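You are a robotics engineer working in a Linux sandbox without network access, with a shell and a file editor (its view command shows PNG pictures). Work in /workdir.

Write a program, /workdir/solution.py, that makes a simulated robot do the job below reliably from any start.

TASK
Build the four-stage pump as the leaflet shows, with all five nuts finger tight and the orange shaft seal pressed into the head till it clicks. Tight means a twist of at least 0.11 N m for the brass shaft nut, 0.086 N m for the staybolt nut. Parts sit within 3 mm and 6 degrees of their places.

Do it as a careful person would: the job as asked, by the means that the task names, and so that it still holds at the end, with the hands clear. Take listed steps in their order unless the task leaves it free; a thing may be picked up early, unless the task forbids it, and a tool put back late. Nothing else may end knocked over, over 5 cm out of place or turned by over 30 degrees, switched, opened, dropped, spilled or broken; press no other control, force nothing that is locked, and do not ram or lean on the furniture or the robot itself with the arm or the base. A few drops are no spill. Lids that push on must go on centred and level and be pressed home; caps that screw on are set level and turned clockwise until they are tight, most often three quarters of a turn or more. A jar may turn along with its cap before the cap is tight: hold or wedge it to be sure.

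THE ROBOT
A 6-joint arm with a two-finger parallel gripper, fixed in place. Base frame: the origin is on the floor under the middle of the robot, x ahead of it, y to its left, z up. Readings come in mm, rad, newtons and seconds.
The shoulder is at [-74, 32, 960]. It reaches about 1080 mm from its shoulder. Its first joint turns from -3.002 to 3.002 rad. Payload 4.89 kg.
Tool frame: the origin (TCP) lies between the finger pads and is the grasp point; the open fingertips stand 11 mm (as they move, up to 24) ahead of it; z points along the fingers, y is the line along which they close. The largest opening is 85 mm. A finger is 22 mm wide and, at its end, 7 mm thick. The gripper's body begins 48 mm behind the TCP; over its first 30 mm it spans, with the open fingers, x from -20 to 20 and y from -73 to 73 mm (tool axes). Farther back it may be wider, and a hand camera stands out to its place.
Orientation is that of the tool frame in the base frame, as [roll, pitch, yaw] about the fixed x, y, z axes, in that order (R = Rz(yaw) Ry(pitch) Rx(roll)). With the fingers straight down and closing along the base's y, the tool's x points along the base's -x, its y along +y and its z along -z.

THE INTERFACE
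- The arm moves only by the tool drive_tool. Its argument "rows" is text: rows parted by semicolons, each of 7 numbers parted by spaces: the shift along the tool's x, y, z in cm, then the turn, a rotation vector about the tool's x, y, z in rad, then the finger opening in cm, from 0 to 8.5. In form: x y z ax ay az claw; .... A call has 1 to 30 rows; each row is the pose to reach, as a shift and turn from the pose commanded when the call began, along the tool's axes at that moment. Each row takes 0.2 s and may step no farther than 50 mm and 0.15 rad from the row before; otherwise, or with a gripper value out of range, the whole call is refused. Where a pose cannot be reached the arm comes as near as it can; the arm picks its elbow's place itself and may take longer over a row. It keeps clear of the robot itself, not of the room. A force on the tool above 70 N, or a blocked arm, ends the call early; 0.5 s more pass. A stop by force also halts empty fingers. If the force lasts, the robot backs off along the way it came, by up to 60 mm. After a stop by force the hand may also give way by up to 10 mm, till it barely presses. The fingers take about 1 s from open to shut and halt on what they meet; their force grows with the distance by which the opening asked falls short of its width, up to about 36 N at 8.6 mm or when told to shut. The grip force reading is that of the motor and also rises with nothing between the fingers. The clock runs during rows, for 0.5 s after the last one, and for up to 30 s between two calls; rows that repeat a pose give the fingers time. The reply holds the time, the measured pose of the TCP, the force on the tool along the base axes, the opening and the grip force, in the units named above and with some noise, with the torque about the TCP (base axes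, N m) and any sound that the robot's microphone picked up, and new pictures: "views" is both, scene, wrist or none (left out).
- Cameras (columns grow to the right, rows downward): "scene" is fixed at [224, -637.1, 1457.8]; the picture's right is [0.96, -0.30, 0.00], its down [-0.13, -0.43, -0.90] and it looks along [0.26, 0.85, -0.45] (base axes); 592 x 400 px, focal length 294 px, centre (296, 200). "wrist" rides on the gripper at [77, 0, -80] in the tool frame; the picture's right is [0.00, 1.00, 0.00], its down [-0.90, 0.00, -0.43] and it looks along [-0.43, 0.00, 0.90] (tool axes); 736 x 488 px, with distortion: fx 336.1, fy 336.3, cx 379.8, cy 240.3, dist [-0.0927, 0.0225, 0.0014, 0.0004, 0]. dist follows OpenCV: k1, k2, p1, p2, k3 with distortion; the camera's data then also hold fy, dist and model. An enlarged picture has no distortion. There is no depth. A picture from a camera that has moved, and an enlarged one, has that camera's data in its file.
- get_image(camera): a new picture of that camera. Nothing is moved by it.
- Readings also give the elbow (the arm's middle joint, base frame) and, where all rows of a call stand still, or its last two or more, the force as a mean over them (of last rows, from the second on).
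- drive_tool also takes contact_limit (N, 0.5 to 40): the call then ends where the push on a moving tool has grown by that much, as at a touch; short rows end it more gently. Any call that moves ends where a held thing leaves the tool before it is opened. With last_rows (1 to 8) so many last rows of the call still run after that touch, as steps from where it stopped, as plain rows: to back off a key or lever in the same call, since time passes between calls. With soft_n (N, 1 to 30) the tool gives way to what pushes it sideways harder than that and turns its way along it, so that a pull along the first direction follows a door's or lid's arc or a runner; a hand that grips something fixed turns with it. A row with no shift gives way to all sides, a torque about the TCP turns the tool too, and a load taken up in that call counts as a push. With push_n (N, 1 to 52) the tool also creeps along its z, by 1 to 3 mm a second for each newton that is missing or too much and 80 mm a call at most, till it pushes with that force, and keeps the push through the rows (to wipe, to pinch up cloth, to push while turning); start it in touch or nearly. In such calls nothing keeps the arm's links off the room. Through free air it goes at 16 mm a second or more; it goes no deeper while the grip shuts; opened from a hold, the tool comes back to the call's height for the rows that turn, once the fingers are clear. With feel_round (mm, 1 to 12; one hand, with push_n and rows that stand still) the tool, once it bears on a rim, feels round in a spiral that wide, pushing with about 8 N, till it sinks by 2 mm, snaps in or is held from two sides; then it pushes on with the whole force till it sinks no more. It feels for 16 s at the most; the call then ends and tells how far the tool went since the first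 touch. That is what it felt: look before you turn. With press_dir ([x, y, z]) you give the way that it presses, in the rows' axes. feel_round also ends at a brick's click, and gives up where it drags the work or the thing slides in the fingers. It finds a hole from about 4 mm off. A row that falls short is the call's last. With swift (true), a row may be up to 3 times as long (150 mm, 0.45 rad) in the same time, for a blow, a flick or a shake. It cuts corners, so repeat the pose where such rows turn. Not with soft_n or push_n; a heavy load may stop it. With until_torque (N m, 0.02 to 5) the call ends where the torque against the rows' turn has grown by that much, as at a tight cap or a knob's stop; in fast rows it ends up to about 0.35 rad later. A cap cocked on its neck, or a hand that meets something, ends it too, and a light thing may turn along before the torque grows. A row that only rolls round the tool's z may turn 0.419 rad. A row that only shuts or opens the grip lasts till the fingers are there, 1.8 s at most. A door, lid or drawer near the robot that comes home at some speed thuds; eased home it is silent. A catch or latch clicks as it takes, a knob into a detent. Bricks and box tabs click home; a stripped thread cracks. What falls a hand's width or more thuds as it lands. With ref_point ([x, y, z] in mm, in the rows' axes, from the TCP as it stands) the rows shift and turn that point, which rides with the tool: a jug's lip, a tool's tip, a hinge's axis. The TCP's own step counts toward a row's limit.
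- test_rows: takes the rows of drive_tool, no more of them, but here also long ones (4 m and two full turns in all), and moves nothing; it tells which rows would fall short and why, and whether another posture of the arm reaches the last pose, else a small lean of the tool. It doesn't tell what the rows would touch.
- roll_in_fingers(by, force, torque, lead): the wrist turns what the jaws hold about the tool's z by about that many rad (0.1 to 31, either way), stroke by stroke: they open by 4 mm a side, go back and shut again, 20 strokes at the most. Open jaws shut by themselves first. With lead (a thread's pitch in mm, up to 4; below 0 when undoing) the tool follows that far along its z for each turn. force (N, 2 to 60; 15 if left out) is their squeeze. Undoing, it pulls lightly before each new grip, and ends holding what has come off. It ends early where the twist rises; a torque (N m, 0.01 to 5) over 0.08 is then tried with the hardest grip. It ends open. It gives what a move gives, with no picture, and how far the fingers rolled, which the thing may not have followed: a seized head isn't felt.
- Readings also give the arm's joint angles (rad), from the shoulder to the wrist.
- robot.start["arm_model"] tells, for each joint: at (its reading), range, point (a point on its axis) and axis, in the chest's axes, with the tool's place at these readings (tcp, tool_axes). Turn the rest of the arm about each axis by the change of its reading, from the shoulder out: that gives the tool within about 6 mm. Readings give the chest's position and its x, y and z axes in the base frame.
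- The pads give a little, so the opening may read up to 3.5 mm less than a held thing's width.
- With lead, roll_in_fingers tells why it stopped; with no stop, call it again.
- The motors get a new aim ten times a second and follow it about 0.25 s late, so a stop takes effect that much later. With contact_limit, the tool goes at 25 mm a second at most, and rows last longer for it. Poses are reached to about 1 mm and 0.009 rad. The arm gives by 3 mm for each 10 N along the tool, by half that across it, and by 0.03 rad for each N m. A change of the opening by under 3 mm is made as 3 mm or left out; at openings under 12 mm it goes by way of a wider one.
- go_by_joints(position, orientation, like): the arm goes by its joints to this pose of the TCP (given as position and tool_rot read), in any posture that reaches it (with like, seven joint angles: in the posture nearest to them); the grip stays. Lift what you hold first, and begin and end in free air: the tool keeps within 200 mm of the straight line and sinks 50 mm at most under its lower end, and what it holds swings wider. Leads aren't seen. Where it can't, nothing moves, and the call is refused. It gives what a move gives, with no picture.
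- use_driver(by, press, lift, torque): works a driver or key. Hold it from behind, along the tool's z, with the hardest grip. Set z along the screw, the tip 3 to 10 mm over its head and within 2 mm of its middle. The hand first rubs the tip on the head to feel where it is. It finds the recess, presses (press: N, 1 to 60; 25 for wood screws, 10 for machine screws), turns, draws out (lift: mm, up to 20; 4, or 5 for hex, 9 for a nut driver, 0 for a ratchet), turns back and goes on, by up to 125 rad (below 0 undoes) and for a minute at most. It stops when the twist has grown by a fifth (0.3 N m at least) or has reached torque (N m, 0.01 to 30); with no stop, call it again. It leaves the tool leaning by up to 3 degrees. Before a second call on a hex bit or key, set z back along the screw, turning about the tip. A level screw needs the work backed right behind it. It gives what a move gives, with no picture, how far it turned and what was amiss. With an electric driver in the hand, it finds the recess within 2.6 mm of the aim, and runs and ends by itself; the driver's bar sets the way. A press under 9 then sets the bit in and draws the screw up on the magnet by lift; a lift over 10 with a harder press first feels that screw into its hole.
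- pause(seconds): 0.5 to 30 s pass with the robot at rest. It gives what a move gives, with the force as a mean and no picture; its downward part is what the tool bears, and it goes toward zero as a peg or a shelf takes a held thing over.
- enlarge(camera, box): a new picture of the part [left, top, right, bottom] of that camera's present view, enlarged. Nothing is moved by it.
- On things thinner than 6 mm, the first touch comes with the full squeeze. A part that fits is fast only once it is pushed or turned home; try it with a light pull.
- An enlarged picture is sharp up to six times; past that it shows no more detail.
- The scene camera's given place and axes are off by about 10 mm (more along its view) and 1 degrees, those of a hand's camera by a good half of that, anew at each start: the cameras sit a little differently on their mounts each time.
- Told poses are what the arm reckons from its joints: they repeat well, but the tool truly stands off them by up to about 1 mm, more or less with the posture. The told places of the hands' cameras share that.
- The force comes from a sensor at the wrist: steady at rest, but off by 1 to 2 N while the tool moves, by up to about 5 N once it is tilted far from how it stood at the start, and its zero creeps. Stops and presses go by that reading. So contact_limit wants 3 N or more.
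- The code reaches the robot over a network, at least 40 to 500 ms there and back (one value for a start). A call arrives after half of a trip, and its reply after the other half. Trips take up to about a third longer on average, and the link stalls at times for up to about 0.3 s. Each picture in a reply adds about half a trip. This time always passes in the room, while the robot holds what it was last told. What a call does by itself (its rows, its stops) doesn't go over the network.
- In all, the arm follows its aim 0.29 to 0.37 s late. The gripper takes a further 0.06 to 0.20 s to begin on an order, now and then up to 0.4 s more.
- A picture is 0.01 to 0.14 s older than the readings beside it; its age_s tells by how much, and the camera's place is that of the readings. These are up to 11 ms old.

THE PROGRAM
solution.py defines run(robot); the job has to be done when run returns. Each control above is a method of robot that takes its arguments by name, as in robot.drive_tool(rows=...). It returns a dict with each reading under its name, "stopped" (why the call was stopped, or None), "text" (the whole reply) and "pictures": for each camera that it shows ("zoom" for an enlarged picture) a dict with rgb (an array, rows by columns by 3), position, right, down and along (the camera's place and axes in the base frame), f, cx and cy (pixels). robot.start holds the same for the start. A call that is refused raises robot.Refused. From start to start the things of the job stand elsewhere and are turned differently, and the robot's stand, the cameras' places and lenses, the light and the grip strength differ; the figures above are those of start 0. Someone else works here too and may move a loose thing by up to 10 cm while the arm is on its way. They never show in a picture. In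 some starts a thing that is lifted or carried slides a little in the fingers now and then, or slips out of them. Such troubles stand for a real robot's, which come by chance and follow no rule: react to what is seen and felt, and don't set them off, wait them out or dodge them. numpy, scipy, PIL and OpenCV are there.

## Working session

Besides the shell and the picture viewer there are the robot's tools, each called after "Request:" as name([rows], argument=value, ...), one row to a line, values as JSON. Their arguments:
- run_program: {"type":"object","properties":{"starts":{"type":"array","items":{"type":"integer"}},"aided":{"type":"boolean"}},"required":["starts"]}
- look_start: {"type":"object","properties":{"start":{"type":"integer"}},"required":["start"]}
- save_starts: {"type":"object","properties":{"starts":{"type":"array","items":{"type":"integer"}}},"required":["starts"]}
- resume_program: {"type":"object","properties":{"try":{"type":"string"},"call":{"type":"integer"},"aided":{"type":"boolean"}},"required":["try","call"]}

Start 0 reads:
time: 0.0
position: [51.5, 536.1, 1168.1]
tool_rot: [3.141, 0.0, -3.141]
wrist_force: [0.0, 0.0, 0.0]
torque: [0.0, 0.0, 0.0]
gripper_width: 85.1
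gripper_force: 0.0
joint angles: [1.333, 0.066, 0.0, 1.438, 1.504, 1.571, 1.333]
elbow: [59.8, 28.7, 1383.8]
chest position: [0.1, -0.1, 959.9]
chest axes: [[1.0, 0.0, 0.0], [0.0, 1.0, 0.0], [0.0, 0.0, 1.0]]
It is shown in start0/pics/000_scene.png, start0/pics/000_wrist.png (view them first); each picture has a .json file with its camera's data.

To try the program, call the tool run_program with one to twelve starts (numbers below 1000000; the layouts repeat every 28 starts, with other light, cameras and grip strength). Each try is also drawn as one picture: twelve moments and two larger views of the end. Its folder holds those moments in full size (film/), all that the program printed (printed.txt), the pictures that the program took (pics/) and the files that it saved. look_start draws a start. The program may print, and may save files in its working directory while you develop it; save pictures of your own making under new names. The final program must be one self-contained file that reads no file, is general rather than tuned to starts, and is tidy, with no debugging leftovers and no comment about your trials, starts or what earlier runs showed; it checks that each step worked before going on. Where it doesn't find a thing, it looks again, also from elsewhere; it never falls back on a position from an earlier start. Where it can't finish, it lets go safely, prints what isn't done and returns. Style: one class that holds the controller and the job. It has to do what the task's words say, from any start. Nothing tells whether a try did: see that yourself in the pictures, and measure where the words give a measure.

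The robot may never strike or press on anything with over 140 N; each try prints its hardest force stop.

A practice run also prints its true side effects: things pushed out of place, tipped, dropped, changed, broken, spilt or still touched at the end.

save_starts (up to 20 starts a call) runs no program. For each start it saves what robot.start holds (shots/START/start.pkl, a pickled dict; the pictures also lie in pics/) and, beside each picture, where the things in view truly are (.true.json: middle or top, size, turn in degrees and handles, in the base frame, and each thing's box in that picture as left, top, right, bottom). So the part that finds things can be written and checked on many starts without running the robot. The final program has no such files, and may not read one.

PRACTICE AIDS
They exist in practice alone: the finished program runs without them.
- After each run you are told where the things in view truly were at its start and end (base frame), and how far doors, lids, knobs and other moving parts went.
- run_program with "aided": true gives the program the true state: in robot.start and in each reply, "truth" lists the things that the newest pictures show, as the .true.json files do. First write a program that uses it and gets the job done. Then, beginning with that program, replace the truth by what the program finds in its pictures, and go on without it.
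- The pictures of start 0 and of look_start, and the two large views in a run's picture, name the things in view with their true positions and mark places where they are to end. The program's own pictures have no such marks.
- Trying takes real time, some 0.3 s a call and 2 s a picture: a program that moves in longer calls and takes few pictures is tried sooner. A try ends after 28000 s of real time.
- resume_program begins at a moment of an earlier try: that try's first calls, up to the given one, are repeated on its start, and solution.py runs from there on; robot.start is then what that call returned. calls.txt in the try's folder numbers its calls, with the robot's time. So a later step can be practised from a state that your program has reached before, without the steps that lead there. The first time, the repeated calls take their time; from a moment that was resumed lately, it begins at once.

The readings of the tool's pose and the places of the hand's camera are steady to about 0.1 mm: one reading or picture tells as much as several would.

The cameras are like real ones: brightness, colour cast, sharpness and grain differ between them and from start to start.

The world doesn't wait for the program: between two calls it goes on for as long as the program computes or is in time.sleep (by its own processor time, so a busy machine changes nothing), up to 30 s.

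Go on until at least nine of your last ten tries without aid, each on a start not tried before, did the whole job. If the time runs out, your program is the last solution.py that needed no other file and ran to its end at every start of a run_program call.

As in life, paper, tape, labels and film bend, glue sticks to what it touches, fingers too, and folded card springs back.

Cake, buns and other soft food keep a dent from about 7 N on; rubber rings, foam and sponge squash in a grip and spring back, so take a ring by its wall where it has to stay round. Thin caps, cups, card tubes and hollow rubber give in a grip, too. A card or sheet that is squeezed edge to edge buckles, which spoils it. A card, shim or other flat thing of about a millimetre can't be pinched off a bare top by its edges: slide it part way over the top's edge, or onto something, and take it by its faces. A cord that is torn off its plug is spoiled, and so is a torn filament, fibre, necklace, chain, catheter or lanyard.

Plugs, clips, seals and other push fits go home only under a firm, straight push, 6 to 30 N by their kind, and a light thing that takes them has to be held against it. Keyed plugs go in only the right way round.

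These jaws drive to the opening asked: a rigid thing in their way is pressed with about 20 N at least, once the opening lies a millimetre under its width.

```bash
cd /workdir; ls -laR . | head -50; cat start0/pics/*.json; nproc; free -g; python3 -c "import cv2, numpy, scipy; print(cv2.__version__, numpy.__version__, scipy.__version__)"; pip list 2>/dev/null
```

```text
.:
total 16
drwxr-xr-x  4 agent agent 4096 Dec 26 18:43 .
drwxr-xr-x 22 root  root  4096 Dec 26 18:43 ..
drwxr-xr-x  2 agent agent 4096 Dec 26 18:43 pics
drwxr-xr-x  3 agent agent 4096 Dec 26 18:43 start0

./pics:
total 8
drwxr-xr-x 2 agent agent 4096 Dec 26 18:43 .
drwxr-xr-x 4 agent agent 4096 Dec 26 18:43 ..

./start0:
total 12
drwxr-xr-x 3 agent agent 4096 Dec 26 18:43 .
drwxr-xr-x 4 agent agent 4096 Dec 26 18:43 ..
drwxr-xr-x 2 agent agent 4096 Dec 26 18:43 pics

./start0/pics:
total 908
drwxr-xr-x 2 agent agent   4096 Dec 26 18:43 .
drwxr-xr-x 3 agent agent   4096 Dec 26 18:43 ..
-rw-r--r-- 1 agent agent    196 Jan  1  1970 000_scene.json
-rw-r--r-- 1 agent agent 399811 Jan  1  1970 000_scene.png
-rw-r--r-- 1 agent agent    268 Jan  1  1970 000_wrist.json
-rw-r--r-- 1 agent agent 508763 Jan  1  1970 000_wrist.png
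{"position": [224.0, -637.1, 1457.8], "right": [0.9552, -0.2959, 0.0], "down": [-0.1319, -0.4259, -0.8951], "along": [0.2649, 0.855, -0.4458], "f": 293.5, "cx": 296.0, "cy": 200.0, "age_s": 0.061}{"position": [-25.5, 536.4, 1248.0], "right": [-0.0, 1.0, -0.0003], "down": [0.9024, 0.0001, 0.431], "along": [0.431, -0.0003, -0.9024], "f": 336.1, "cx": 379.8, "cy": 240.3, "fy": 336.3, "dist": [-0.0927, 0.0225, 0.0014, 0.0004, 0], "model": "radial", "age_s": 0.042}2
               total        used        free      shared  buff/cache   available
Mem:               3           0           3           0           0           3
Swap:              0           0           0
4.12.0 2.3.5 1.16.1
```

View /workdir/start0/pics/000_scene.png

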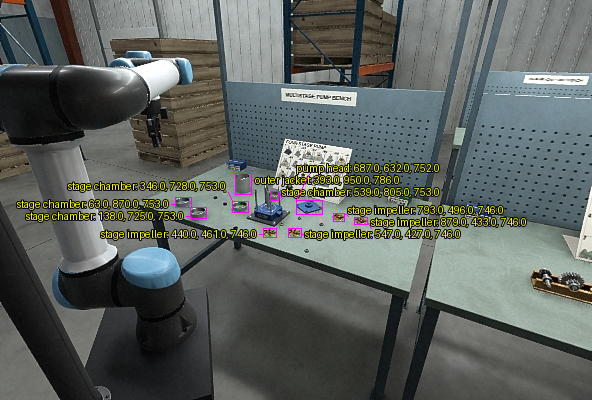

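View /workdir/start0/pics/000_wrist.png

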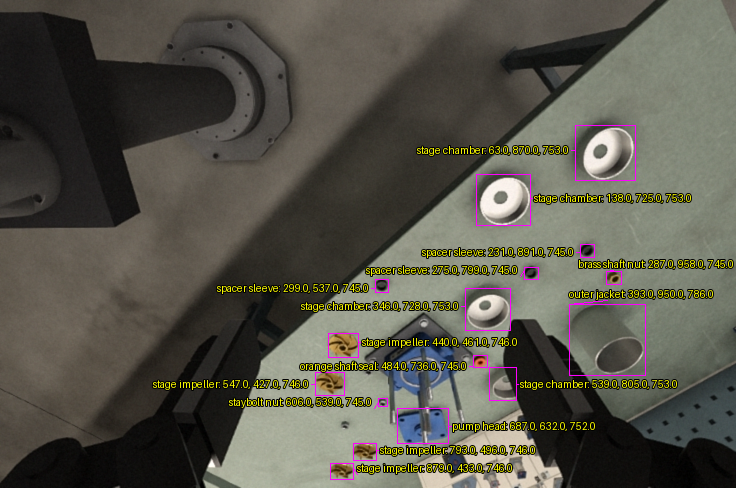

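Request:
save_starts(starts=[0,1,2,3,4,5,6,7,8,9,10,11,12,13])

```text
shots/0: start.pkl, pics/000_scene.true.json, pics/000_wrist.true.json
shots/1: start.pkl, pics/000_scene.true.json, pics/000_wrist.true.json
shots/2: start.pkl, pics/000_scene.true.json, pics/000_wrist.true.json
shots/3: start.pkl, pics/000_scene.true.json, pics/000_wrist.true.json
shots/4: start.pkl, pics/000_scene.true.json, pics/000_wrist.true.json
shots/5: start.pkl, pics/000_scene.true.json, pics/000_wrist.true.json
shots/6: start.pkl, pics/000_scene.true.json, pics/000_wrist.true.json
shots/7: start.pkl, pics/000_scene.true.json, pics/000_wrist.true.json
shots/8: start.pkl, pics/000_scene.true.json, pics/000_wrist.true.json
shots/9: start.pkl, pics/000_scene.true.json, pics/000_wrist.true.json
shots/10: start.pkl, pics/000_scene.true.json, pics/000_wrist.true.json
shots/11: start.pkl, pics/000_scene.true.json, pics/000_wrist.true.json
shots/12: start.pkl, pics/000_scene.true.json, pics/000_wrist.true.json
shots/13: start.pkl, pics/000_scene.true.json, pics/000_wrist.true.json
```

Request:
look_start(start=1)

```text
time: 0.0
position: [69.1, 556.1, 1118.3]
tool_rot: [3.14, 0.0, -3.141]
wrist_force: [0.0, 0.0, 0.0]
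torque: [0.0, 0.0, 0.0]
gripper_width: 85.1
gripper_force: 0.0
joint angles: [1.311, 0.113, 0.0, 1.513, 1.628, 1.571, 1.311]
elbow: [65.8, 48.1, 1381.9]
chest position: [0.0, 0.1, 960.0]
chest axes: [[1.0, 0.0, 0.0], [0.0, 1.0, 0.0], [0.0, 0.0, 1.0]]
pictures: runs/002_start1/pics/000_scene.png, runs/002_start1/pics/000_wrist.png
```

```bash
cd /workdir; ls -R shots/0 runs; cat shots/0/pics/000_scene.true.json; echo; cat shots/0/pics/000_wrist.true.json; python3 -c "
import pickle
d=pickle.load(open('shots/0/start.pkl','rb'))
for k,v in d.items():
    if k!='pictures': print(k,':',v)
for k,v in d['pictures'].items():
    print(k,{a:(b if a!='rgb' else b.shape) for a,b in v.items()})
"
```

```text
runs:
002_start1

runs/002_start1:
pics

runs/002_start1/pics:
000_scene.json
000_scene.png
000_wrist.json
000_wrist.png

shots/0:
pics
start.pkl

shots/0/pics:
000_scene.json
000_scene.png
000_scene.true.json
000_wrist.json
000_wrist.png
000_wrist.true.json
{"time_s": 0.0, "things": [{"name": "stage chamber", "centre": [346.0, 728.0, 753.0], "size": [76.0, 76.0, 25.0], "yaw": 143.0, "tilt": 0, "foot_top_z": [740.0, 765.0], "box": [232, 201, 248, 212]}, {"name": "stage impeller", "centre": [879.0, 433.0, 746.0], "size": [58.0, 58.0, 12.0], "yaw": -80.0, "tilt": 0, "foot_top_z": [740.0, 752.0], "box": [354, 217, 367, 224]}, {"name": "spacer sleeve", "centre": [275.0, 799.0, 745.0], "size": [21.0, 21.0, 10.0], "yaw": 145.0, "tilt": 0, "foot_top_z": [740.0, 750.0]}, {"name": "stage chamber", "centre": [539.0, 805.0, 753.0], "size": [76.0, 76.0, 25.0], "yaw": 57.0, "tilt": 0, "foot_top_z": [740.0, 765.0], "box": [270, 191, 278, 200]}, {"name": "stage impeller", "centre": [793.0, 496.0, 746.0], "size": [58.0, 58.0, 12.0], "yaw": -73.0, "tilt": 0, "foot_top_z": [740.0, 752.0], "box":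 [333, 213, 344, 221]}, {"name": "spacer sleeve", "centre": [299.0, 537.0, 745.0], "size": [21.0, 21.0, 10.0], "yaw": 77.0, "tilt": 0, "foot_top_z": [740.0, 750.0]}, {"name": "stage chamber", "centre": [138.0, 725.0, 753.0], "size": [76.0, 76.0, 25.0], "yaw": 52.0, "tilt": 0, "foot_top_z": [740.0, 765.0], "box": [190, 207, 206, 218]}, {"name": "stage impeller", "centre": [440.0, 461.0, 746.0], "size": [58.0, 58.0, 12.0], "yaw": 36.0, "tilt": 0, "foot_top_z": [740.0, 752.0], "box": [263, 228, 276, 237]}, {"name": "spacer sleeve", "centre": [231.0, 891.0, 745.0], "size": [21.0, 21.0, 10.0], "yaw": 140.0, "tilt": 0, "foot_top_z": [740.0, 750.0]}, {"name": "stage chamber", "centre": [63.0, 870.0, 753.0], "size": [76.0, 76.0, 25.0], "yaw": -169.0, "tilt": 0, "foot_top_z": [740.0, 765.0], "box": [175, 197, 191, 207]}, {"name": "stage impeller", "centre": [547.0, 427.0, 746.0], "size": [58.0, 58.0, 12.0], "yaw": -161.0, "tilt": 0, "foot_top_z": [740.0, 752.0], "box": [288, 228, 301, 237]}, {"name": "outer jacket", "centre": [393.0, 950.0, 786.0], "size": [86.0, 86.0, 91.0], "yaw": 44.0, "tilt": 0, "foot_top_z": [740.0, 831.0], "box": [235, 173, 251, 194]}, {"name": "pump head", "centre": [687.0, 632.0, 752.0], "size": [104.0, 104.0, 25.0], "yaw": 104.0, "tilt": 0, "foot_top_z": [740.0, 765.0], "box": [296, 200, 322, 214]}, {"name": "brass shaft nut", "centre": [287.0, 958.0, 745.0], "size": [22.0, 19.0, 11.0], "yaw": 174.0, "tilt": 0, "foot_top_z": [740.0, 751.0]}, {"name": "orange shaft seal", "centre": [484.0, 736.0, 745.0], "size": [24.0, 24.0, 10.0], "yaw": 68.0, "tilt": 0, "foot_top_z": [740.0, 750.0]}, {"name": "staybolt nut", "centre": [606.0, 539.0, 745.0], "size": [20.0, 17.0, 10.0], "yaw": -163.0, "tilt": 0, "foot_top_z": [740.0, 750.0]}]}
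{"time_s": 0.0, "things": [{"name": "stage chamber", "centre": [346.0, 728.0, 753.0], "size": [76.0, 76.0, 25.0], "yaw": 143.0, "tilt": 0, "foot_top_z": [740.0, 765.0], "box": [465, 288, 510, 330]}, {"name": "stage impeller", "centre": [879.0, 433.0, 746.0], "size": [58.0, 58.0, 12.0], "yaw": -80.0, "tilt": 0, "foot_top_z": [740.0, 752.0], "box": [330, 463, 353, 479]}, {"name": "spacer sleeve", "centre": [275.0, 799.0, 745.0], "size": [21.0, 21.0, 10.0], "yaw": 145.0, "tilt": 0, "foot_top_z": [740.0, 750.0], "box": [524, 267, 538, 279]}, {"name": "stage chamber", "centre": [539.0, 805.0, 753.0], "size": [76.0, 76.0, 25.0], "yaw": 57.0, "tilt": 0, "foot_top_z": [740.0, 765.0], "box": [489, 367, 516, 400]}, {"name": "stage impeller", "centre": [793.0, 496.0, 746.0], "size": [58.0, 58.0, 12.0], "yaw": -73.0, "tilt": 0, "foot_top_z": [740.0, 752.0], "box": [353, 443, 376, 460]}, {"name": "spacer sleeve", "centre": [299.0, 537.0, 745.0], "size": [21.0, 21.0, 10.0], "yaw": 77.0, "tilt": 0, "foot_top_z": [740.0, 750.0], "box": [375, 279, 388, 292]}, {"name": "stage chamber", "centre": [138.0, 725.0, 753.0], "size": [76.0, 76.0, 25.0], "yaw": 52.0, "tilt": 0, "foot_top_z": [740.0, 765.0], "box": [476, 174, 530, 225]}, {"name": "stage impeller", "centre": [440.0, 461.0, 746.0], "size": [58.0, 58.0, 12.0], "yaw": 36.0, "tilt": 0, "foot_top_z": [740.0, 752.0], "box": [328, 333, 358, 357]}, {"name": "spacer sleeve", "centre": [231.0, 891.0, 745.0], "size": [21.0, 21.0, 10.0], "yaw": 140.0, "tilt": 0, "foot_top_z": [740.0, 750.0], "box": [580, 244, 594, 257]}, {"name": "stage chamber", "centre": [63.0, 870.0, 753.0], "size": [76.0, 76.0, 25.0], "yaw": -169.0, "tilt": 0, "foot_top_z": [740.0, 765.0], "box": [575, 125, 635, 180]}, {"name": "stage impeller", "centre": [547.0, 427.0, 746.0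], "size": [58.0, 58.0, 12.0], "yaw": -161.0, "tilt": 0, "foot_top_z": [740.0, 752.0], "box": [315, 372, 344, 395]}, {"name": "outer jacket", "centre": [393.0, 950.0, 786.0], "size": [86.0, 86.0, 91.0], "yaw": 44.0, "tilt": 0, "foot_top_z": [740.0, 831.0], "box": [569, 304, 645, 375]}, {"name": "pump head", "centre": [687.0, 632.0, 752.0], "size": [104.0, 104.0, 25.0], "yaw": 104.0, "tilt": 0, "foot_top_z": [740.0, 765.0], "box": [397, 408, 448, 443]}, {"name": "brass shaft nut", "centre": [287.0, 958.0, 745.0], "size": [22.0, 19.0, 11.0], "yaw": 174.0, "tilt": 0, "foot_top_z": [740.0, 751.0], "box": [606, 271, 621, 284]}, {"name": "orange shaft seal", "centre": [484.0, 736.0, 745.0], "size": [24.0, 24.0, 10.0], "yaw": 68.0, "tilt": 0, "foot_top_z": [740.0, 750.0], "box": [473, 355, 487, 367]}, {"name": "staybolt nut", "centre": [606.0, 539.0, 745.0], "size": [20.0, 17.0, 10.0], "yaw": -163.0, "tilt": 0, "foot_top_z": [740.0, 750.0], "box": [378, 398, 387, 406]}]}stopped : None
text : time: 0.0
position: [51.5, 536.1, 1168.1]
tool_rot: [3.141, 0.0, -3.141]
wrist_force: [0.0, 0.0, 0.0]
torque: [0.0, 0.0, 0.0]
gripper_width: 85.1
gripper_force: 0.0
joint angles: [1.333, 0.066, 0.0, 1.438, 1.504, 1.571, 1.333]
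elbow: [59.8, 28.7, 1383.8]
chest position: [0.1, -0.1, 959.9]
chest axes: [[1.0, 0.0, 0.0], [0.0, 1.0, 0.0], [0.0, 0.0, 1.0]]
time : 0.0
position : [51.5, 536.1, 1168.1]
tool_rot : [3.141, 0.0, -3.141]
wrist_force : [0.0, 0.0, 0.0]
torque : [0.0, 0.0, 0.0]
gripper_width : 85.1
gripper_force : 0.0
joint angles : [1.333, 0.066, 0.0, 1.438, 1.504, 1.571, 1.333]
elbow : [59.8, 28.7, 1383.8]
chest position : [0.1, -0.1, 959.9]
chest axes : [[1.0, 0.0, 0.0], [0.0, 1.0, 0.0], [0.0, 0.0, 1.0]]
arm_model : {'at': [1.33396, 0.06632, 0.0, 1.43798, 1.50378, 1.57097, 1.33326], 'range': [[-2.96706, 2.96706], [-1.65806, 1.95477], [0.0, 0.0], [0.03491, 2.86234], [-1.15192, 4.76475], [-2.96706, 2.96706], [-3.05433, 3.05433]], 'point': [[60.0, 0.0, 0.0], [-74.1, 32.4, 0.0], [-74.1, 32.4, 0.0], [59.8, 29.0, 424.1], [151.6, 409.2, 450.1], [28.1, 439.0, 450.1], [51.6, 536.2, 350.1]], 'axis': [[0.0, 0.0, 1.0], [-0.9721, 0.2347, 0.0], [0.0, 0.0, 0.0], [-0.9721, 0.2347, 0.0], [0.9721, -0.2347, 0.0], [-0.2347, -0.9721, 0.0004], [0.0001, -0.0004, -1.0]], 'slides': [False, False, False, False, False, False, False], 'tcp': [51.6, 536.1, 208.0], 'tool_axes': [[-1.0, -0.0007, -0.0001], [-0.0007, 1.0, -0.0004], [0.0001, -0.0004, -1.0]]}
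scene {'position': array([ 224. , -637.1, 1457.8]), 'right': array([ 0.9552, -0.2959,  0.    ]), 'down': array([-0.1319, -0.4259, -0.8951]), 'along': array([ 0.2649,  0.855 , -0.4458]), 'f': 293.5, 'cx': 296.0, 'cy': 200.0, 'age_s': 0.061, 'rgb': (400, 592, 3)}
wrist {'position': array([ -25.5,  536.4, 1248. ]), 'right': array([-0.e+00,  1.e+00, -3.e-04]), 'down': array([9.024e-01, 1.000e-04, 4.310e-01]), 'along': array([ 4.310e-01, -3.000e-04, -9.024e-01]), 'f': 336.1, 'cx': 379.8, 'cy': 240.3, 'fy': 336.3, 'dist': array([-0.0927,  0.0225,  0.0014,  0.0004,  0.    ]), 'model': 'radial', 'age_s': 0.042, 'rgb': (488, 736, 3)}
```

View /workdir/runs/002_start1/pics/000_wrist.png

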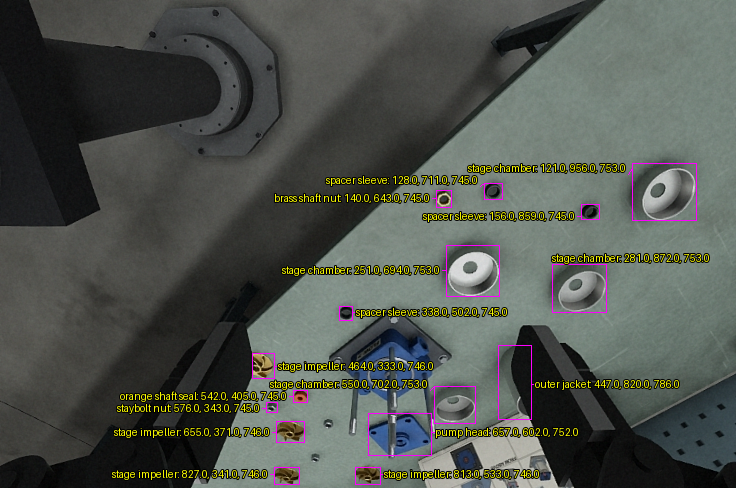

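View /workdir/runs/002_start1/pics/000_scene.png

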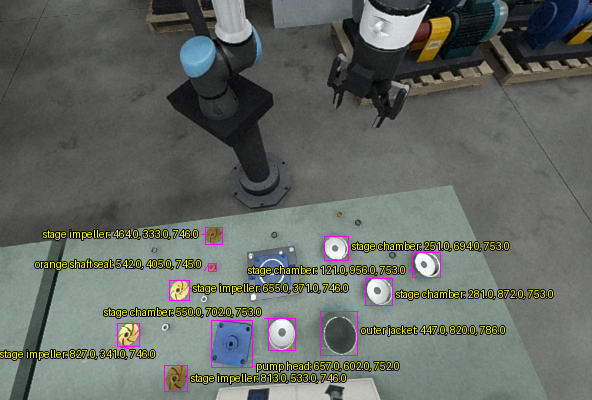

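Request:
save_starts(starts=[14,15,16,17,18,19,20,21,22,23,24,25,26,27])

```text
shots/14: start.pkl, pics/000_scene.true.json, pics/000_wrist.true.json
shots/15: start.pkl, pics/000_scene.true.json, pics/000_wrist.true.json
shots/16: start.pkl, pics/000_scene.true.json, pics/000_wrist.true.json
shots/17: start.pkl, pics/000_scene.true.json, pics/000_wrist.true.json
shots/18: start.pkl, pics/000_scene.true.json, pics/000_wrist.true.json
shots/19: start.pkl, pics/000_scene.true.json, pics/000_wrist.true.json
shots/20: start.pkl, pics/000_scene.true.json, pics/000_wrist.true.json
shots/21: start.pkl, pics/000_scene.true.json, pics/000_wrist.true.json
shots/22: start.pkl, pics/000_scene.true.json, pics/000_wrist.true.json
shots/23: start.pkl, pics/000_scene.true.json, pics/000_wrist.true.json
shots/24: start.pkl, pics/000_scene.true.json, pics/000_wrist.true.json
shots/25: start.pkl, pics/000_scene.true.json, pics/000_wrist.true.json
shots/26: start.pkl, pics/000_scene.true.json, pics/000_wrist.true.json
shots/27: start.pkl, pics/000_scene.true.json, pics/000_wrist.true.json
```

```bash
cd /workdir; mkdir -p dev out; cat > dev/sheet.py <<'E'
import pickle, numpy as np, cv2, json
for cam in ['scene','wrist']:
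  for a in (0,):
    ims=[]
    for s in range(a,a+12):
        d=pickle.load(open(f'shots/{s}/start.pkl','rb'))
        im=d['pictures'][cam]['rgb'][:,:,::-1].copy()
        im=cv2.resize(im,(592,400))
        cv2.putText(im,str(s),(10,30),0,1,(0,255,255),2)
        ims.append(im)
    cv2.imwrite(f'out/sheet_{cam}_{a}.jpg',np.vstack([np.hstack(ims[i:i+3]) for i in range(0,12,3)]))
for s in range(14):
    d=pickle.load(open(f'shots/{s}/start.pkl','rb'))
    print(s,d['position'],d['tool_rot'],d['chest position'],d['pictures']['scene']['position'],d['pictures']['scene']['f'],d['pictures']['wrist']['f'],d['pictures']['wrist']['dist'],d['pictures']['wrist']['rgb'].shape,d['pictures']['scene']['rgb'].shape)
E
python3 dev/sheet.py
```

```text
0 [51.5, 536.1, 1168.1] [3.141, 0.0, -3.141] [0.1, -0.1, 959.9] [ 224.  -637.1 1457.8] 293.5 336.1 [-0.0927  0.0225  0.0014  0.0004  0.    ] (488, 736, 3) (400, 592, 3)
1 [69.1, 556.1, 1118.3] [3.14, 0.0, -3.141] [0.0, 0.1, 960.0] [ 395.8  646.9 1450.4] 209.1 336.1 [-0.0927  0.0225  0.0014  0.0004  0.    ] (488, 736, 3) (400, 592, 3)
2 [387.9, 295.8, 1179.2] [3.142, 0.0, -3.141] [-0.0, -0.0, 960.1] [ 217.9 -488.6 1454.8] 268.0 336.1 [-0.0927  0.0225  0.0014  0.0004  0.    ] (488, 736, 3) (400, 592, 3)
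3 [429.8, 200.8, 1180.7] [-3.141, 0.0, 3.142] [0.1, 0.1, 960.1] [  58.6  503.4 1452. ] 198.4 336.1 [-0.0927  0.0225  0.0014  0.0004  0.    ] (488, 736, 3) (400, 592, 3)
4 [441.2, 202.9, 1146.2] [-3.141, 0.002, -3.141] [-0.1, -0.0, 959.9] [ 223.7  646.3 1450.3] 198.4 336.1 [-0.0927  0.0225  0.0014  0.0004  0.    ] (488, 736, 3) (400, 592, 3)
5 [84.4, 558.2, 1103.7] [-3.141, 0.0, -3.142] [0.0, 0.0, 960.0] [ 228.1 -637.8 1460.9] 273.3 336.1 [-0.0927  0.0225  0.0014  0.0004  0.    ] (488, 736, 3) (400, 592, 3)
6 [475.8, 431.7, 1102.7] [-3.142, 0.0, 3.141] [0.2, -0.0, 959.9] [  52.8  647.9 1449.9] 198.4 336.1 [-0.0927  0.0225  0.0014  0.0004  0.    ] (488, 736, 3) (400, 592, 3)
7 [541.6, -145.7, 1110.5] [-3.14, 0.002, -3.141] [0.2, -0.1, 959.9] [ 227.4 -499.  1451.4] 298.6 336.1 [-0.0927  0.0225  0.0014  0.0004  0.    ] (488, 736, 3) (400, 592, 3)
8 [560.2, 19.5, 1147.5] [3.141, 0.0, -3.141] [0.0, 0.0, 959.9] [  59.2  500.1 1292.6] 198.4 336.1 [-0.0927  0.0225  0.0014  0.0004  0.    ] (488, 736, 3) (400, 592, 3)
9 [333.2, 279.5, 1181.4] [-3.142, 0.002, 3.141] [-0.1, -0.2, 960.1] [ 408.7 -639.7 1297.3] 239.0 336.1 [-0.0927  0.0225  0.0014  0.0004  0.    ] (488, 736, 3) (400, 592, 3)
10 [43.4, 558.3, 1160.4] [-3.141, 0.0, 3.141] [0.1, 0.0, 960.0] [ 217.2  645.1 1450. ] 198.4 336.1 [-0.0927  0.0225  0.0014  0.0004  0.    ] (488, 736, 3) (400, 592, 3)
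11 [58.0, 557.5, 1155.2] [3.141, 0.0, -3.14] [0.0, -0.1, 960.1] [ 218.1 -489.3 1454.1] 220.9 336.1 [-0.0927  0.0225  0.0014  0.0004  0.    ] (488, 736, 3) (400, 592, 3)
12 [438.4, -225.4, 1150.3] [3.141, -0.004, -3.141] [0.1, -0.1, 960.2] [ 406.1 -490.  1295. ] 261.3 336.1 [-0.0927  0.0225  0.0014  0.0004  0.    ] (488, 736, 3) (400, 592, 3)
13 [191.1, 544.8, 1160.0] [3.141, 0.0, 3.14] [0.0, -0.0, 959.8] [ 227.4 -488.9 1456.9] 268.6 336.1 [-0.0927  0.0225  0.0014  0.0004  0.    ] (488, 736, 3) (400, 592, 3)
```

View /workdir/out/sheet_scene_0.jpg

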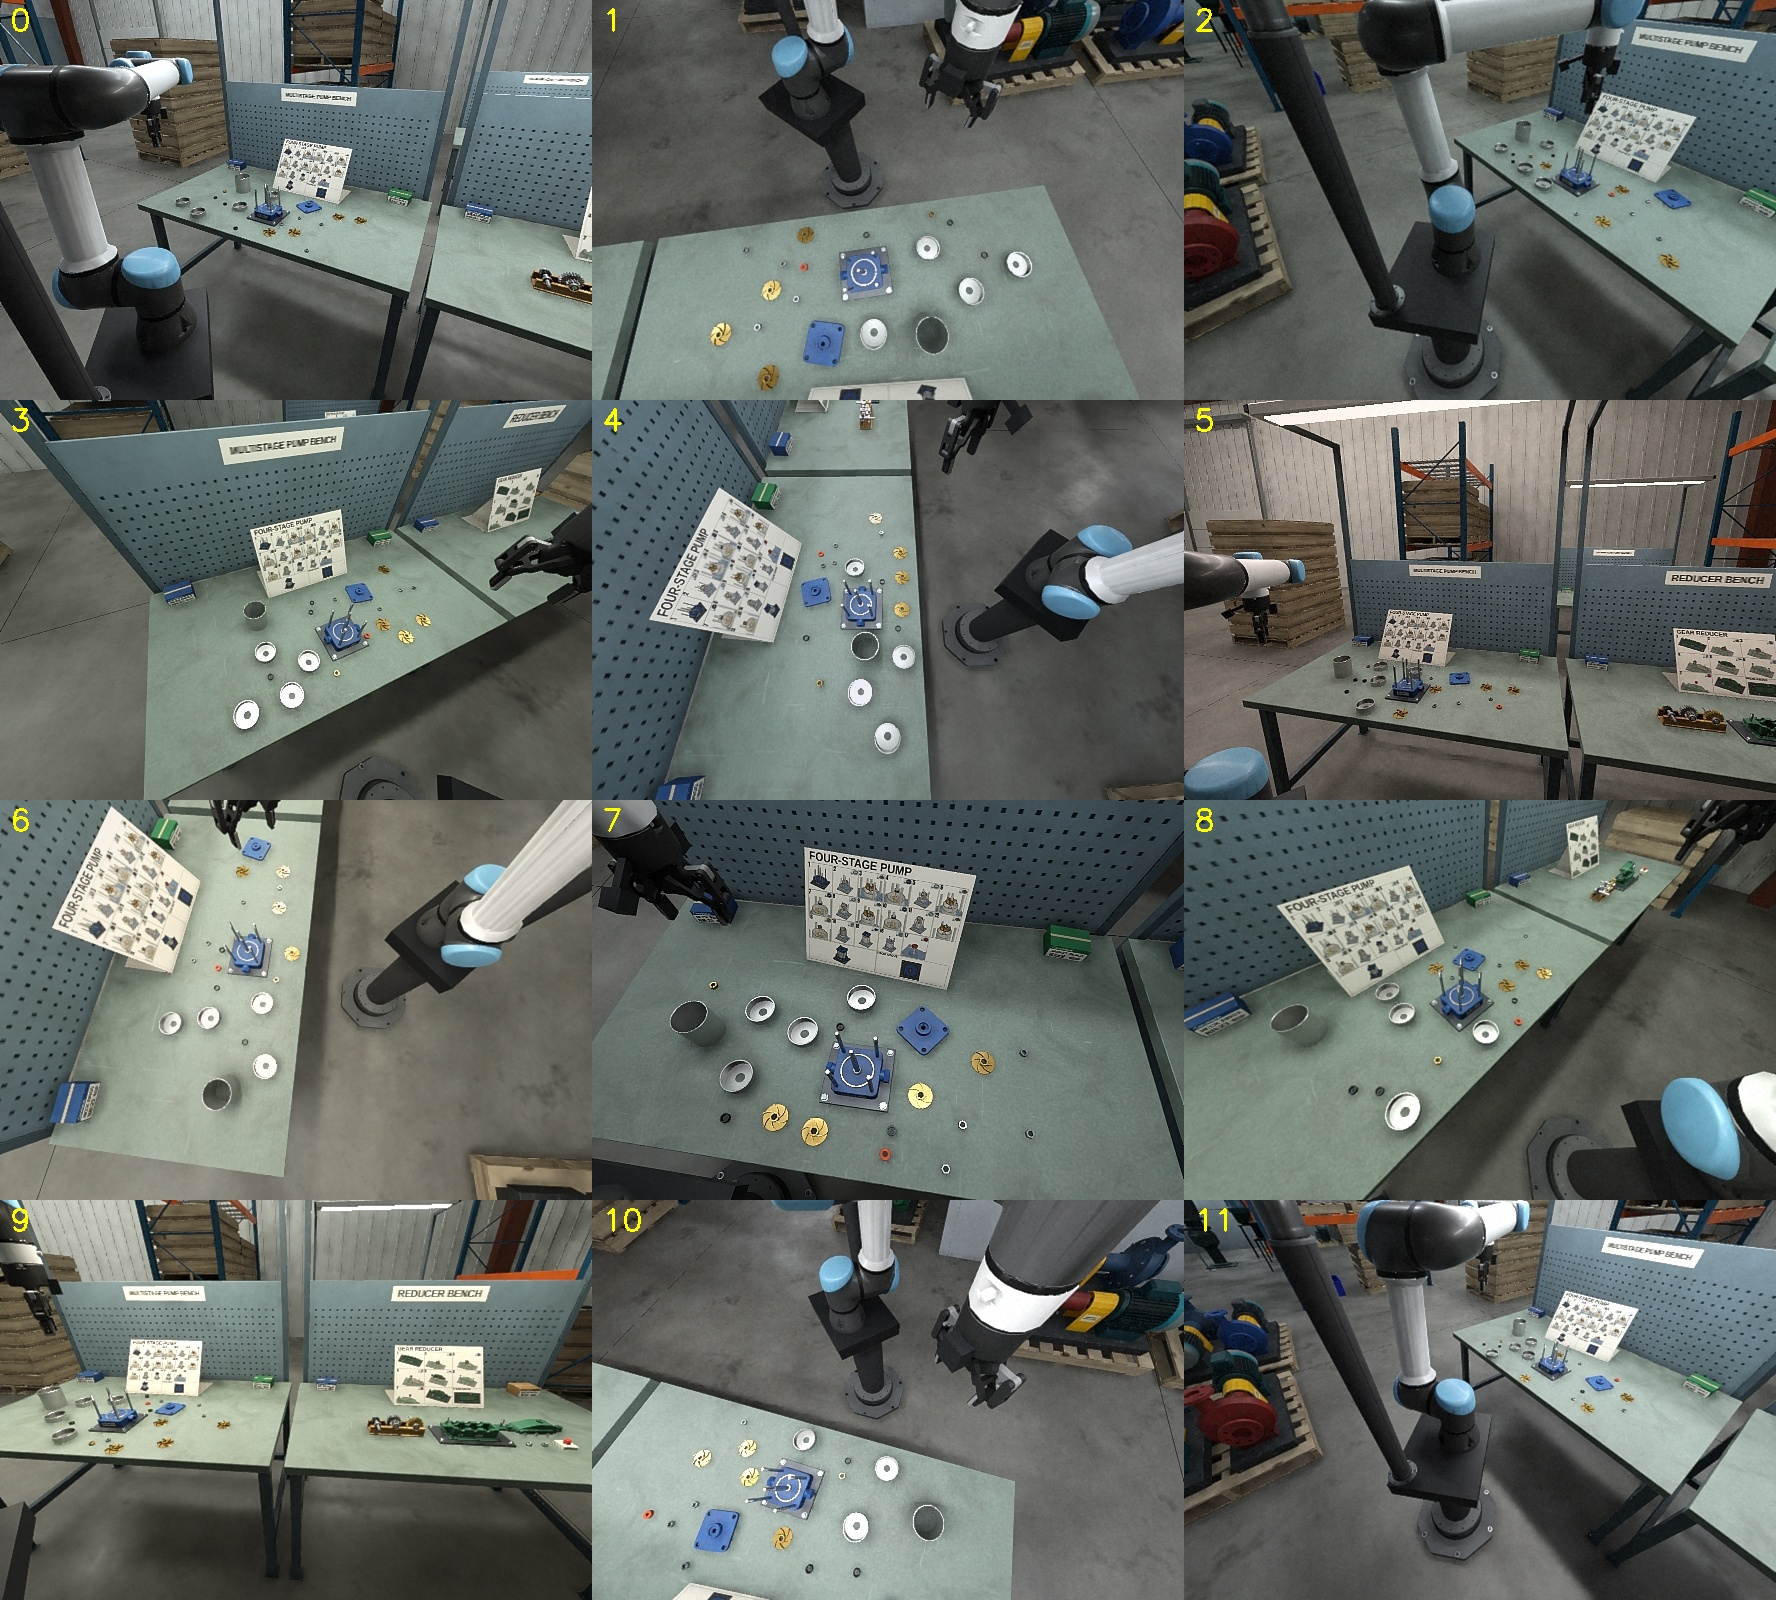

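View /workdir/out/sheet_wrist_0.jpg

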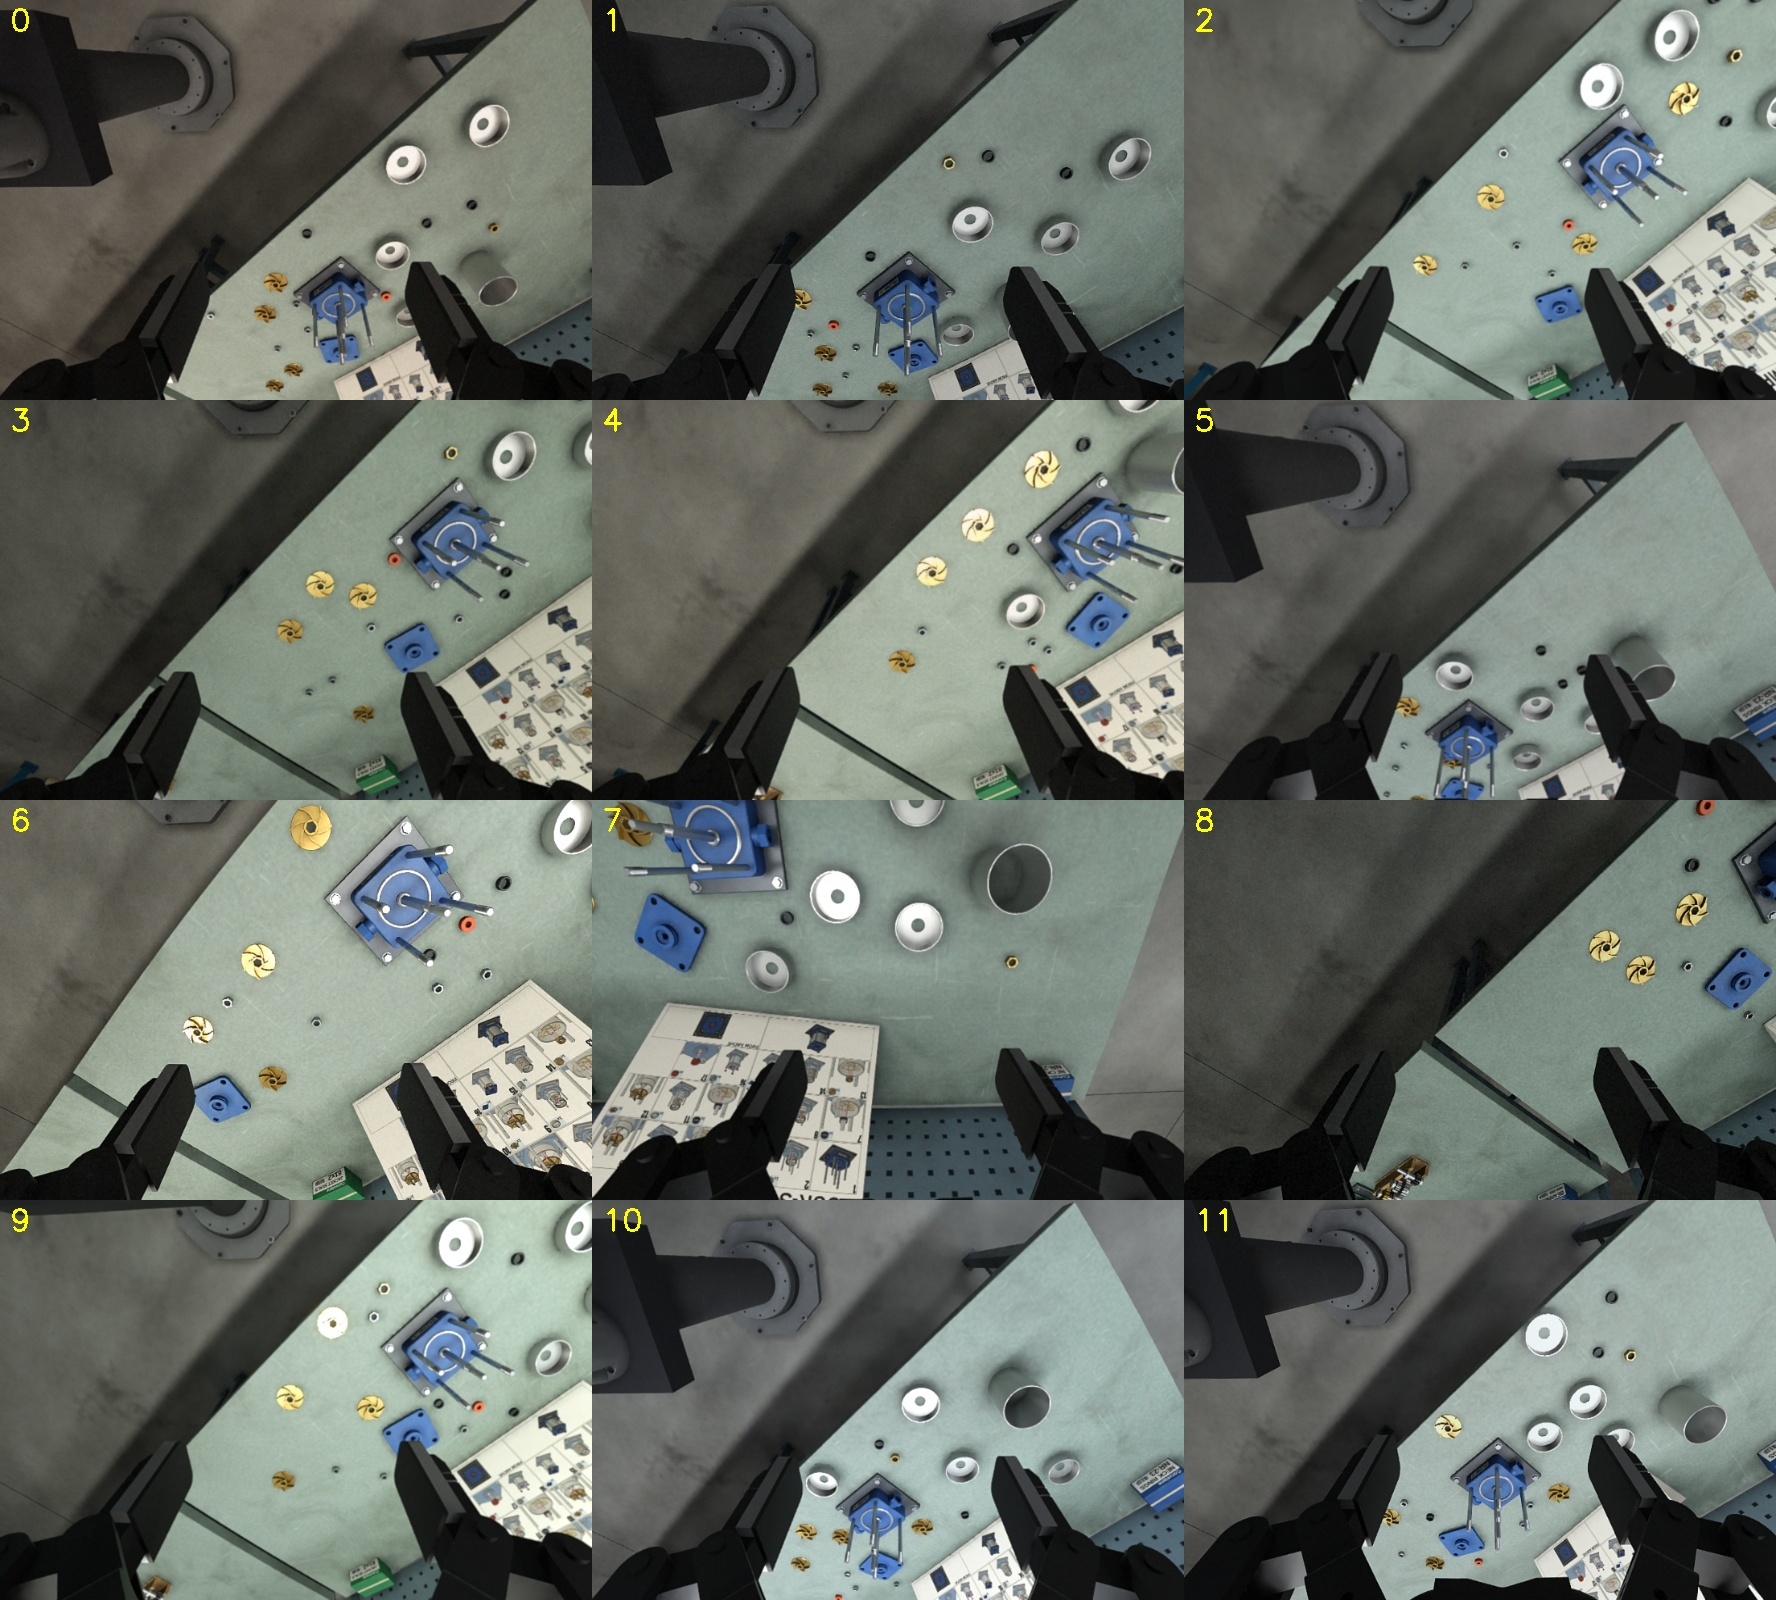

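```bash
cd /workdir; cat > dev/tr.py <<'E'
import json,sys
for s in map(int,sys.argv[1:]):
    seen={}
    for cam in ['scene','wrist']:
        for t in json.load(open(f'shots/{s}/pics/000_{cam}.true.json'))['things']:
            seen[(t['name'],tuple(t['centre']))]=t
    print('start',s)
    for k in sorted(seen): print('  ',k,seen[k]['yaw'],seen[k]['size'],seen[k]['tilt'],{a:b for a,b in seen[k].items() if a not in('name','centre','yaw','size','tilt','box')})
E
python3 dev/tr.py 7 6
cat > solution.py <<'E'
import numpy as np, cv2
from scipy.spatial.transform import Rotation as Rot

def down(yaw):
    return Rot.from_euler('xyz',[np.pi,0,yaw]).as_matrix()

class Job:
    def __init__(s, robot):
        s.r=robot; s.take(robot.start); s.claw=8.5
    def take(s,d):
        s.d=d; s.p=np.array(d['position'],float); s.R=Rot.from_euler('xyz',d['tool_rot']).as_matrix(); return d
    def go(s,p,R,**kw):
        dp=s.R.T@(np.array(p,float)-s.p); rv=Rot.from_matrix(s.R.T@R).as_rotvec()
        n=int(max(1,np.ceil(np.linalg.norm(dp)/45),np.ceil(np.linalg.norm(rv)/0.14)))
        rows=['%.3f %.3f %.3f %.5f %.5f %.5f %.2f'%(*(dp*(i+1)/n/10),*(rv*(i+1)/n),s.claw) for i in range(n)]
        if n<30: rows.append(rows[-1])
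        d=s.take(s.r.drive_tool(rows=';'.join(rows[:30]),**kw)); print(d['text']); return d
    def cam_to(s,cpos,target,up=(0,0,1)):
        al=np.array(target,float)-cpos; al/=np.linalg.norm(al)
        ri=np.cross(al,up); ri/=np.linalg.norm(ri); dn=np.cross(al,ri)
        Ct=np.array([[0,1,0],[-0.9024,0,-0.431],[-0.431,0,0.9024]]).T
        R=np.array([ri,dn,al]).T@Ct.T
        R=Rot.from_matrix(R).as_matrix()
        return np.array(cpos)-R@np.array([77,0,-80]),R

def run(robot):
    j=Job(robot)
    robot.enlarge(camera='scene',box=[205,40,300,120])
    robot.enlarge(camera='scene',box=[295,50,390,130])
    robot.enlarge(camera='scene',box=[205,110,300,190])
    robot.enlarge(camera='scene',box=[285,115,380,195])
    robot.enlarge(camera='scene',box=[220,225,315,315])
E
```

```text
start 7
   ('brass shaft nut', (610.0, 54.0, 745.0)) -88.0 [22.0, 19.0, 11.0] 0 {'foot_top_z': [740.0, 751.0]}
   ('orange shaft seal', (256.0, -486.0, 745.0)) -177.0 [24.0, 24.0, 10.0] 0 {'foot_top_z': [740.0, 750.0]}
   ('outer jacket', (475.0, 10.0, 786.0)) 173.0 [86.0, 86.0, 91.0] 0 {'foot_top_z': [740.0, 831.0]}
   ('pump head', (553.0, -543.0, 752.0)) 52.0 [104.0, 104.0, 25.0] 0 {'foot_top_z': [740.0, 765.0]}
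   ('spacer sleeve', (279.0, -120.0, 745.0)) 2.0 [21.0, 21.0, 10.0] 0 {'foot_top_z': [740.0, 750.0]}
   ('spacer sleeve', (303.0, -494.0, 745.0)) 157.0 [21.0, 21.0, 10.0] 0 {'foot_top_z': [740.0, 750.0]}
   ('spacer sleeve', (533.0, -328.0, 745.0)) -99.0 [21.0, 21.0, 10.0] 0 {'foot_top_z': [740.0, 750.0]}
   ('stage chamber', (370.0, -118.0, 753.0)) -72.0 [76.0, 76.0, 25.0] 0 {'foot_top_z': [740.0, 765.0]}
   ('stage chamber', (502.0, -241.0, 753.0)) 13.0 [76.0, 76.0, 25.0] 0 {'foot_top_z': [740.0, 765.0]}
   ('stage chamber', (548.0, -112.0, 753.0)) -109.0 [76.0, 76.0, 25.0] 0 {'foot_top_z': [740.0, 765.0]}
   ('stage chamber', (618.0, -370.0, 753.0)) 173.0 [76.0, 76.0, 25.0] 0 {'foot_top_z': [740.0, 765.0]}
   ('stage impeller', (279.0, -326.0, 746.0)) 159.0 [58.0, 58.0, 12.0] 0 {'foot_top_z': [740.0, 752.0]}
   ('stage impeller', (296.0, -231.0, 746.0)) 151.0 [58.0, 58.0, 12.0] 0 {'foot_top_z': [740.0, 752.0]}
   ('stage impeller', (387.0, -551.0, 746.0)) -43.0 [58.0, 58.0, 12.0] 0 {'foot_top_z': [740.0, 752.0]}
   ('stage impeller', (487.0, -696.0, 746.0)) -16.0 [58.0, 58.0, 12.0] 0 {'foot_top_z': [740.0, 752.0]}
   ('staybolt nut', (524.0, -796.0, 745.0)) 35.0 [20.0, 17.0, 10.0] 0 {'foot_top_z': [740.0, 750.0]}
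start 6
   ('brass shaft nut', (295.0, 560.0, 745.0)) -173.0 [22.0, 19.0, 11.0] 0 {'foot_top_z': [740.0, 751.0]}
   ('orange shaft seal', (473.0, 701.0, 745.0)) -47.0 [24.0, 24.0, 10.0] 0 {'foot_top_z': [740.0, 750.0]}
   ('outer jacket', (99.0, 911.0, 786.0)) 43.0 [86.0, 86.0, 91.0] 0 {'foot_top_z': [740.0, 831.0]}
   ('pump head', (840.0, 253.0, 752.0)) -62.0 [104.0, 104.0, 25.0] 0 {'foot_top_z': [740.0, 765.0]}
   ('spacer sleeve', (410.0, 748.0, 745.0)) 145.0 [21.0, 21.0, 10.0] 0 {'foot_top_z': [740.0, 750.0]}
   ('spacer sleeve', (526.0, 648.0, 745.0)) 121.0 [21.0, 21.0, 10.0] 0 {'foot_top_z': [740.0, 750.0]}
   ('stage chamber', (76.0, 770.0, 753.0)) -117.0 [76.0, 76.0, 25.0] 0 {'foot_top_z': [740.0, 765.0]}
   ('stage chamber', (253.0, 652.0, 753.0)) -108.0 [76.0, 76.0, 25.0] 0 {'foot_top_z': [740.0, 765.0]}
   ('stage chamber', (329.0, 827.0, 753.0)) -49.0 [76.0, 76.0, 25.0] 0 {'foot_top_z': [740.0, 765.0]}
   ('stage chamber', (396.0, 942.0, 753.0)) -3.0 [76.0, 76.0, 25.0] 0 {'foot_top_z': [740.0, 765.0]}
   ('stage impeller', (343.0, 447.0, 746.0)) 103.0 [58.0, 58.0, 12.0] 0 {'foot_top_z': [740.0, 752.0]}
   ('stage impeller', (537.0, 360.0, 746.0)) 8.0 [58.0, 58.0, 12.0] 0 {'foot_top_z': [740.0, 752.0]}
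   ('stage impeller', (668.0, 236.0, 746.0)) 157.0 [58.0, 58.0, 12.0] 0 {'foot_top_z': [740.0, 752.0]}
   ('stage impeller', (783.0, 371.0, 746.0)) 22.0 [58.0, 58.0, 12.0] 0 {'foot_top_z': [740.0, 752.0]}
   ('staybolt nut', (558.0, 758.0, 745.0)) 162.0 [20.0, 17.0, 10.0] 0 {'foot_top_z': [740.0, 750.0]}
   ('staybolt nut', (609.0, 300.0, 745.0)) 48.0 [20.0, 17.0, 10.0] 0 {'foot_top_z': [740.0, 750.0]}
```

Request:
run_program(starts=[7])

```text
start 7: the program ran to its end; ended at 3 s after 5 calls; force stops 0; side effects: none; picture: runs/004_start7/film.png
truly, at the start (base frame, mm): stage chamber middle [618.0, -370.0, 753.0], turned 173.0 degrees; stage impeller middle [279.0, -326.0, 746.0], turned 159.0 degrees; spacer sleeve middle [303.0, -494.0, 745.0], turned 157.0 degrees; stage chamber middle [548.0, -112.0, 753.0], turned -109.0 degrees; stage impeller middle [387.0, -551.0, 746.0], turned -43.0 degrees; spacer sleeve middle [279.0, -120.0, 745.0], turned 2.0 degrees; stage chamber middle [502.0, -241.0, 753.0], turned 13.0 degrees; stage impeller middle [296.0, -231.0, 746.0], turned 151.0 degrees; spacer sleeve middle [533.0, -328.0, 745.0], turned -99.0 degrees; stage chamber middle [370.0, -118.0, 753.0], turned -72.0 degrees; stage impeller middle [487.0, -696.0, 746.0], turned -16.0 degrees; outer jacket middle [475.0, 10.0, 786.0], turned 173.0 degrees; pump head middle [553.0, -543.0, 752.0], turned 52.0 degrees; brass shaft nut middle [610.0, 54.0, 745.0], turned -88.0 degrees; orange shaft seal middle [256.0, -486.0, 745.0], turned -177.0 degrees; staybolt nut middle [524.0, -796.0, 745.0], turned 35.0 degrees
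truly, at the end (base frame, mm): stage chamber middle [618.0, -370.0, 753.0], turned 173.0 degrees; stage impeller middle [279.0, -326.0, 746.0], turned 159.0 degrees; spacer sleeve middle [303.0, -494.0, 745.0], turned 157.0 degrees; stage chamber middle [548.0, -112.0, 753.0], turned -109.0 degrees; stage impeller middle [387.0, -551.0, 746.0], turned -43.0 degrees; spacer sleeve middle [279.0, -120.0, 745.0], turned 2.0 degrees; stage chamber middle [502.0, -241.0, 753.0], turned 13.0 degrees; stage impeller middle [296.0, -231.0, 746.0], turned 151.0 degrees; spacer sleeve middle [533.0, -328.0, 745.0], turned -99.0 degrees; stage chamber middle [370.0, -118.0, 753.0], turned -72.0 degrees; stage impeller middle [487.0, -696.0, 746.0], turned -16.0 degrees; outer jacket middle [475.0, 10.0, 786.0], turned 173.0 degrees; pump head middle [553.0, -543.0, 752.0], turned 52.0 degrees; brass shaft nut middle [610.0, 54.0, 745.0], turned -88.0 degrees; orange shaft seal middle [256.0, -486.0, 745.0], turned -177.0 degrees; staybolt nut middle [524.0, -796.0, 745.0], turned 35.0 degrees
```

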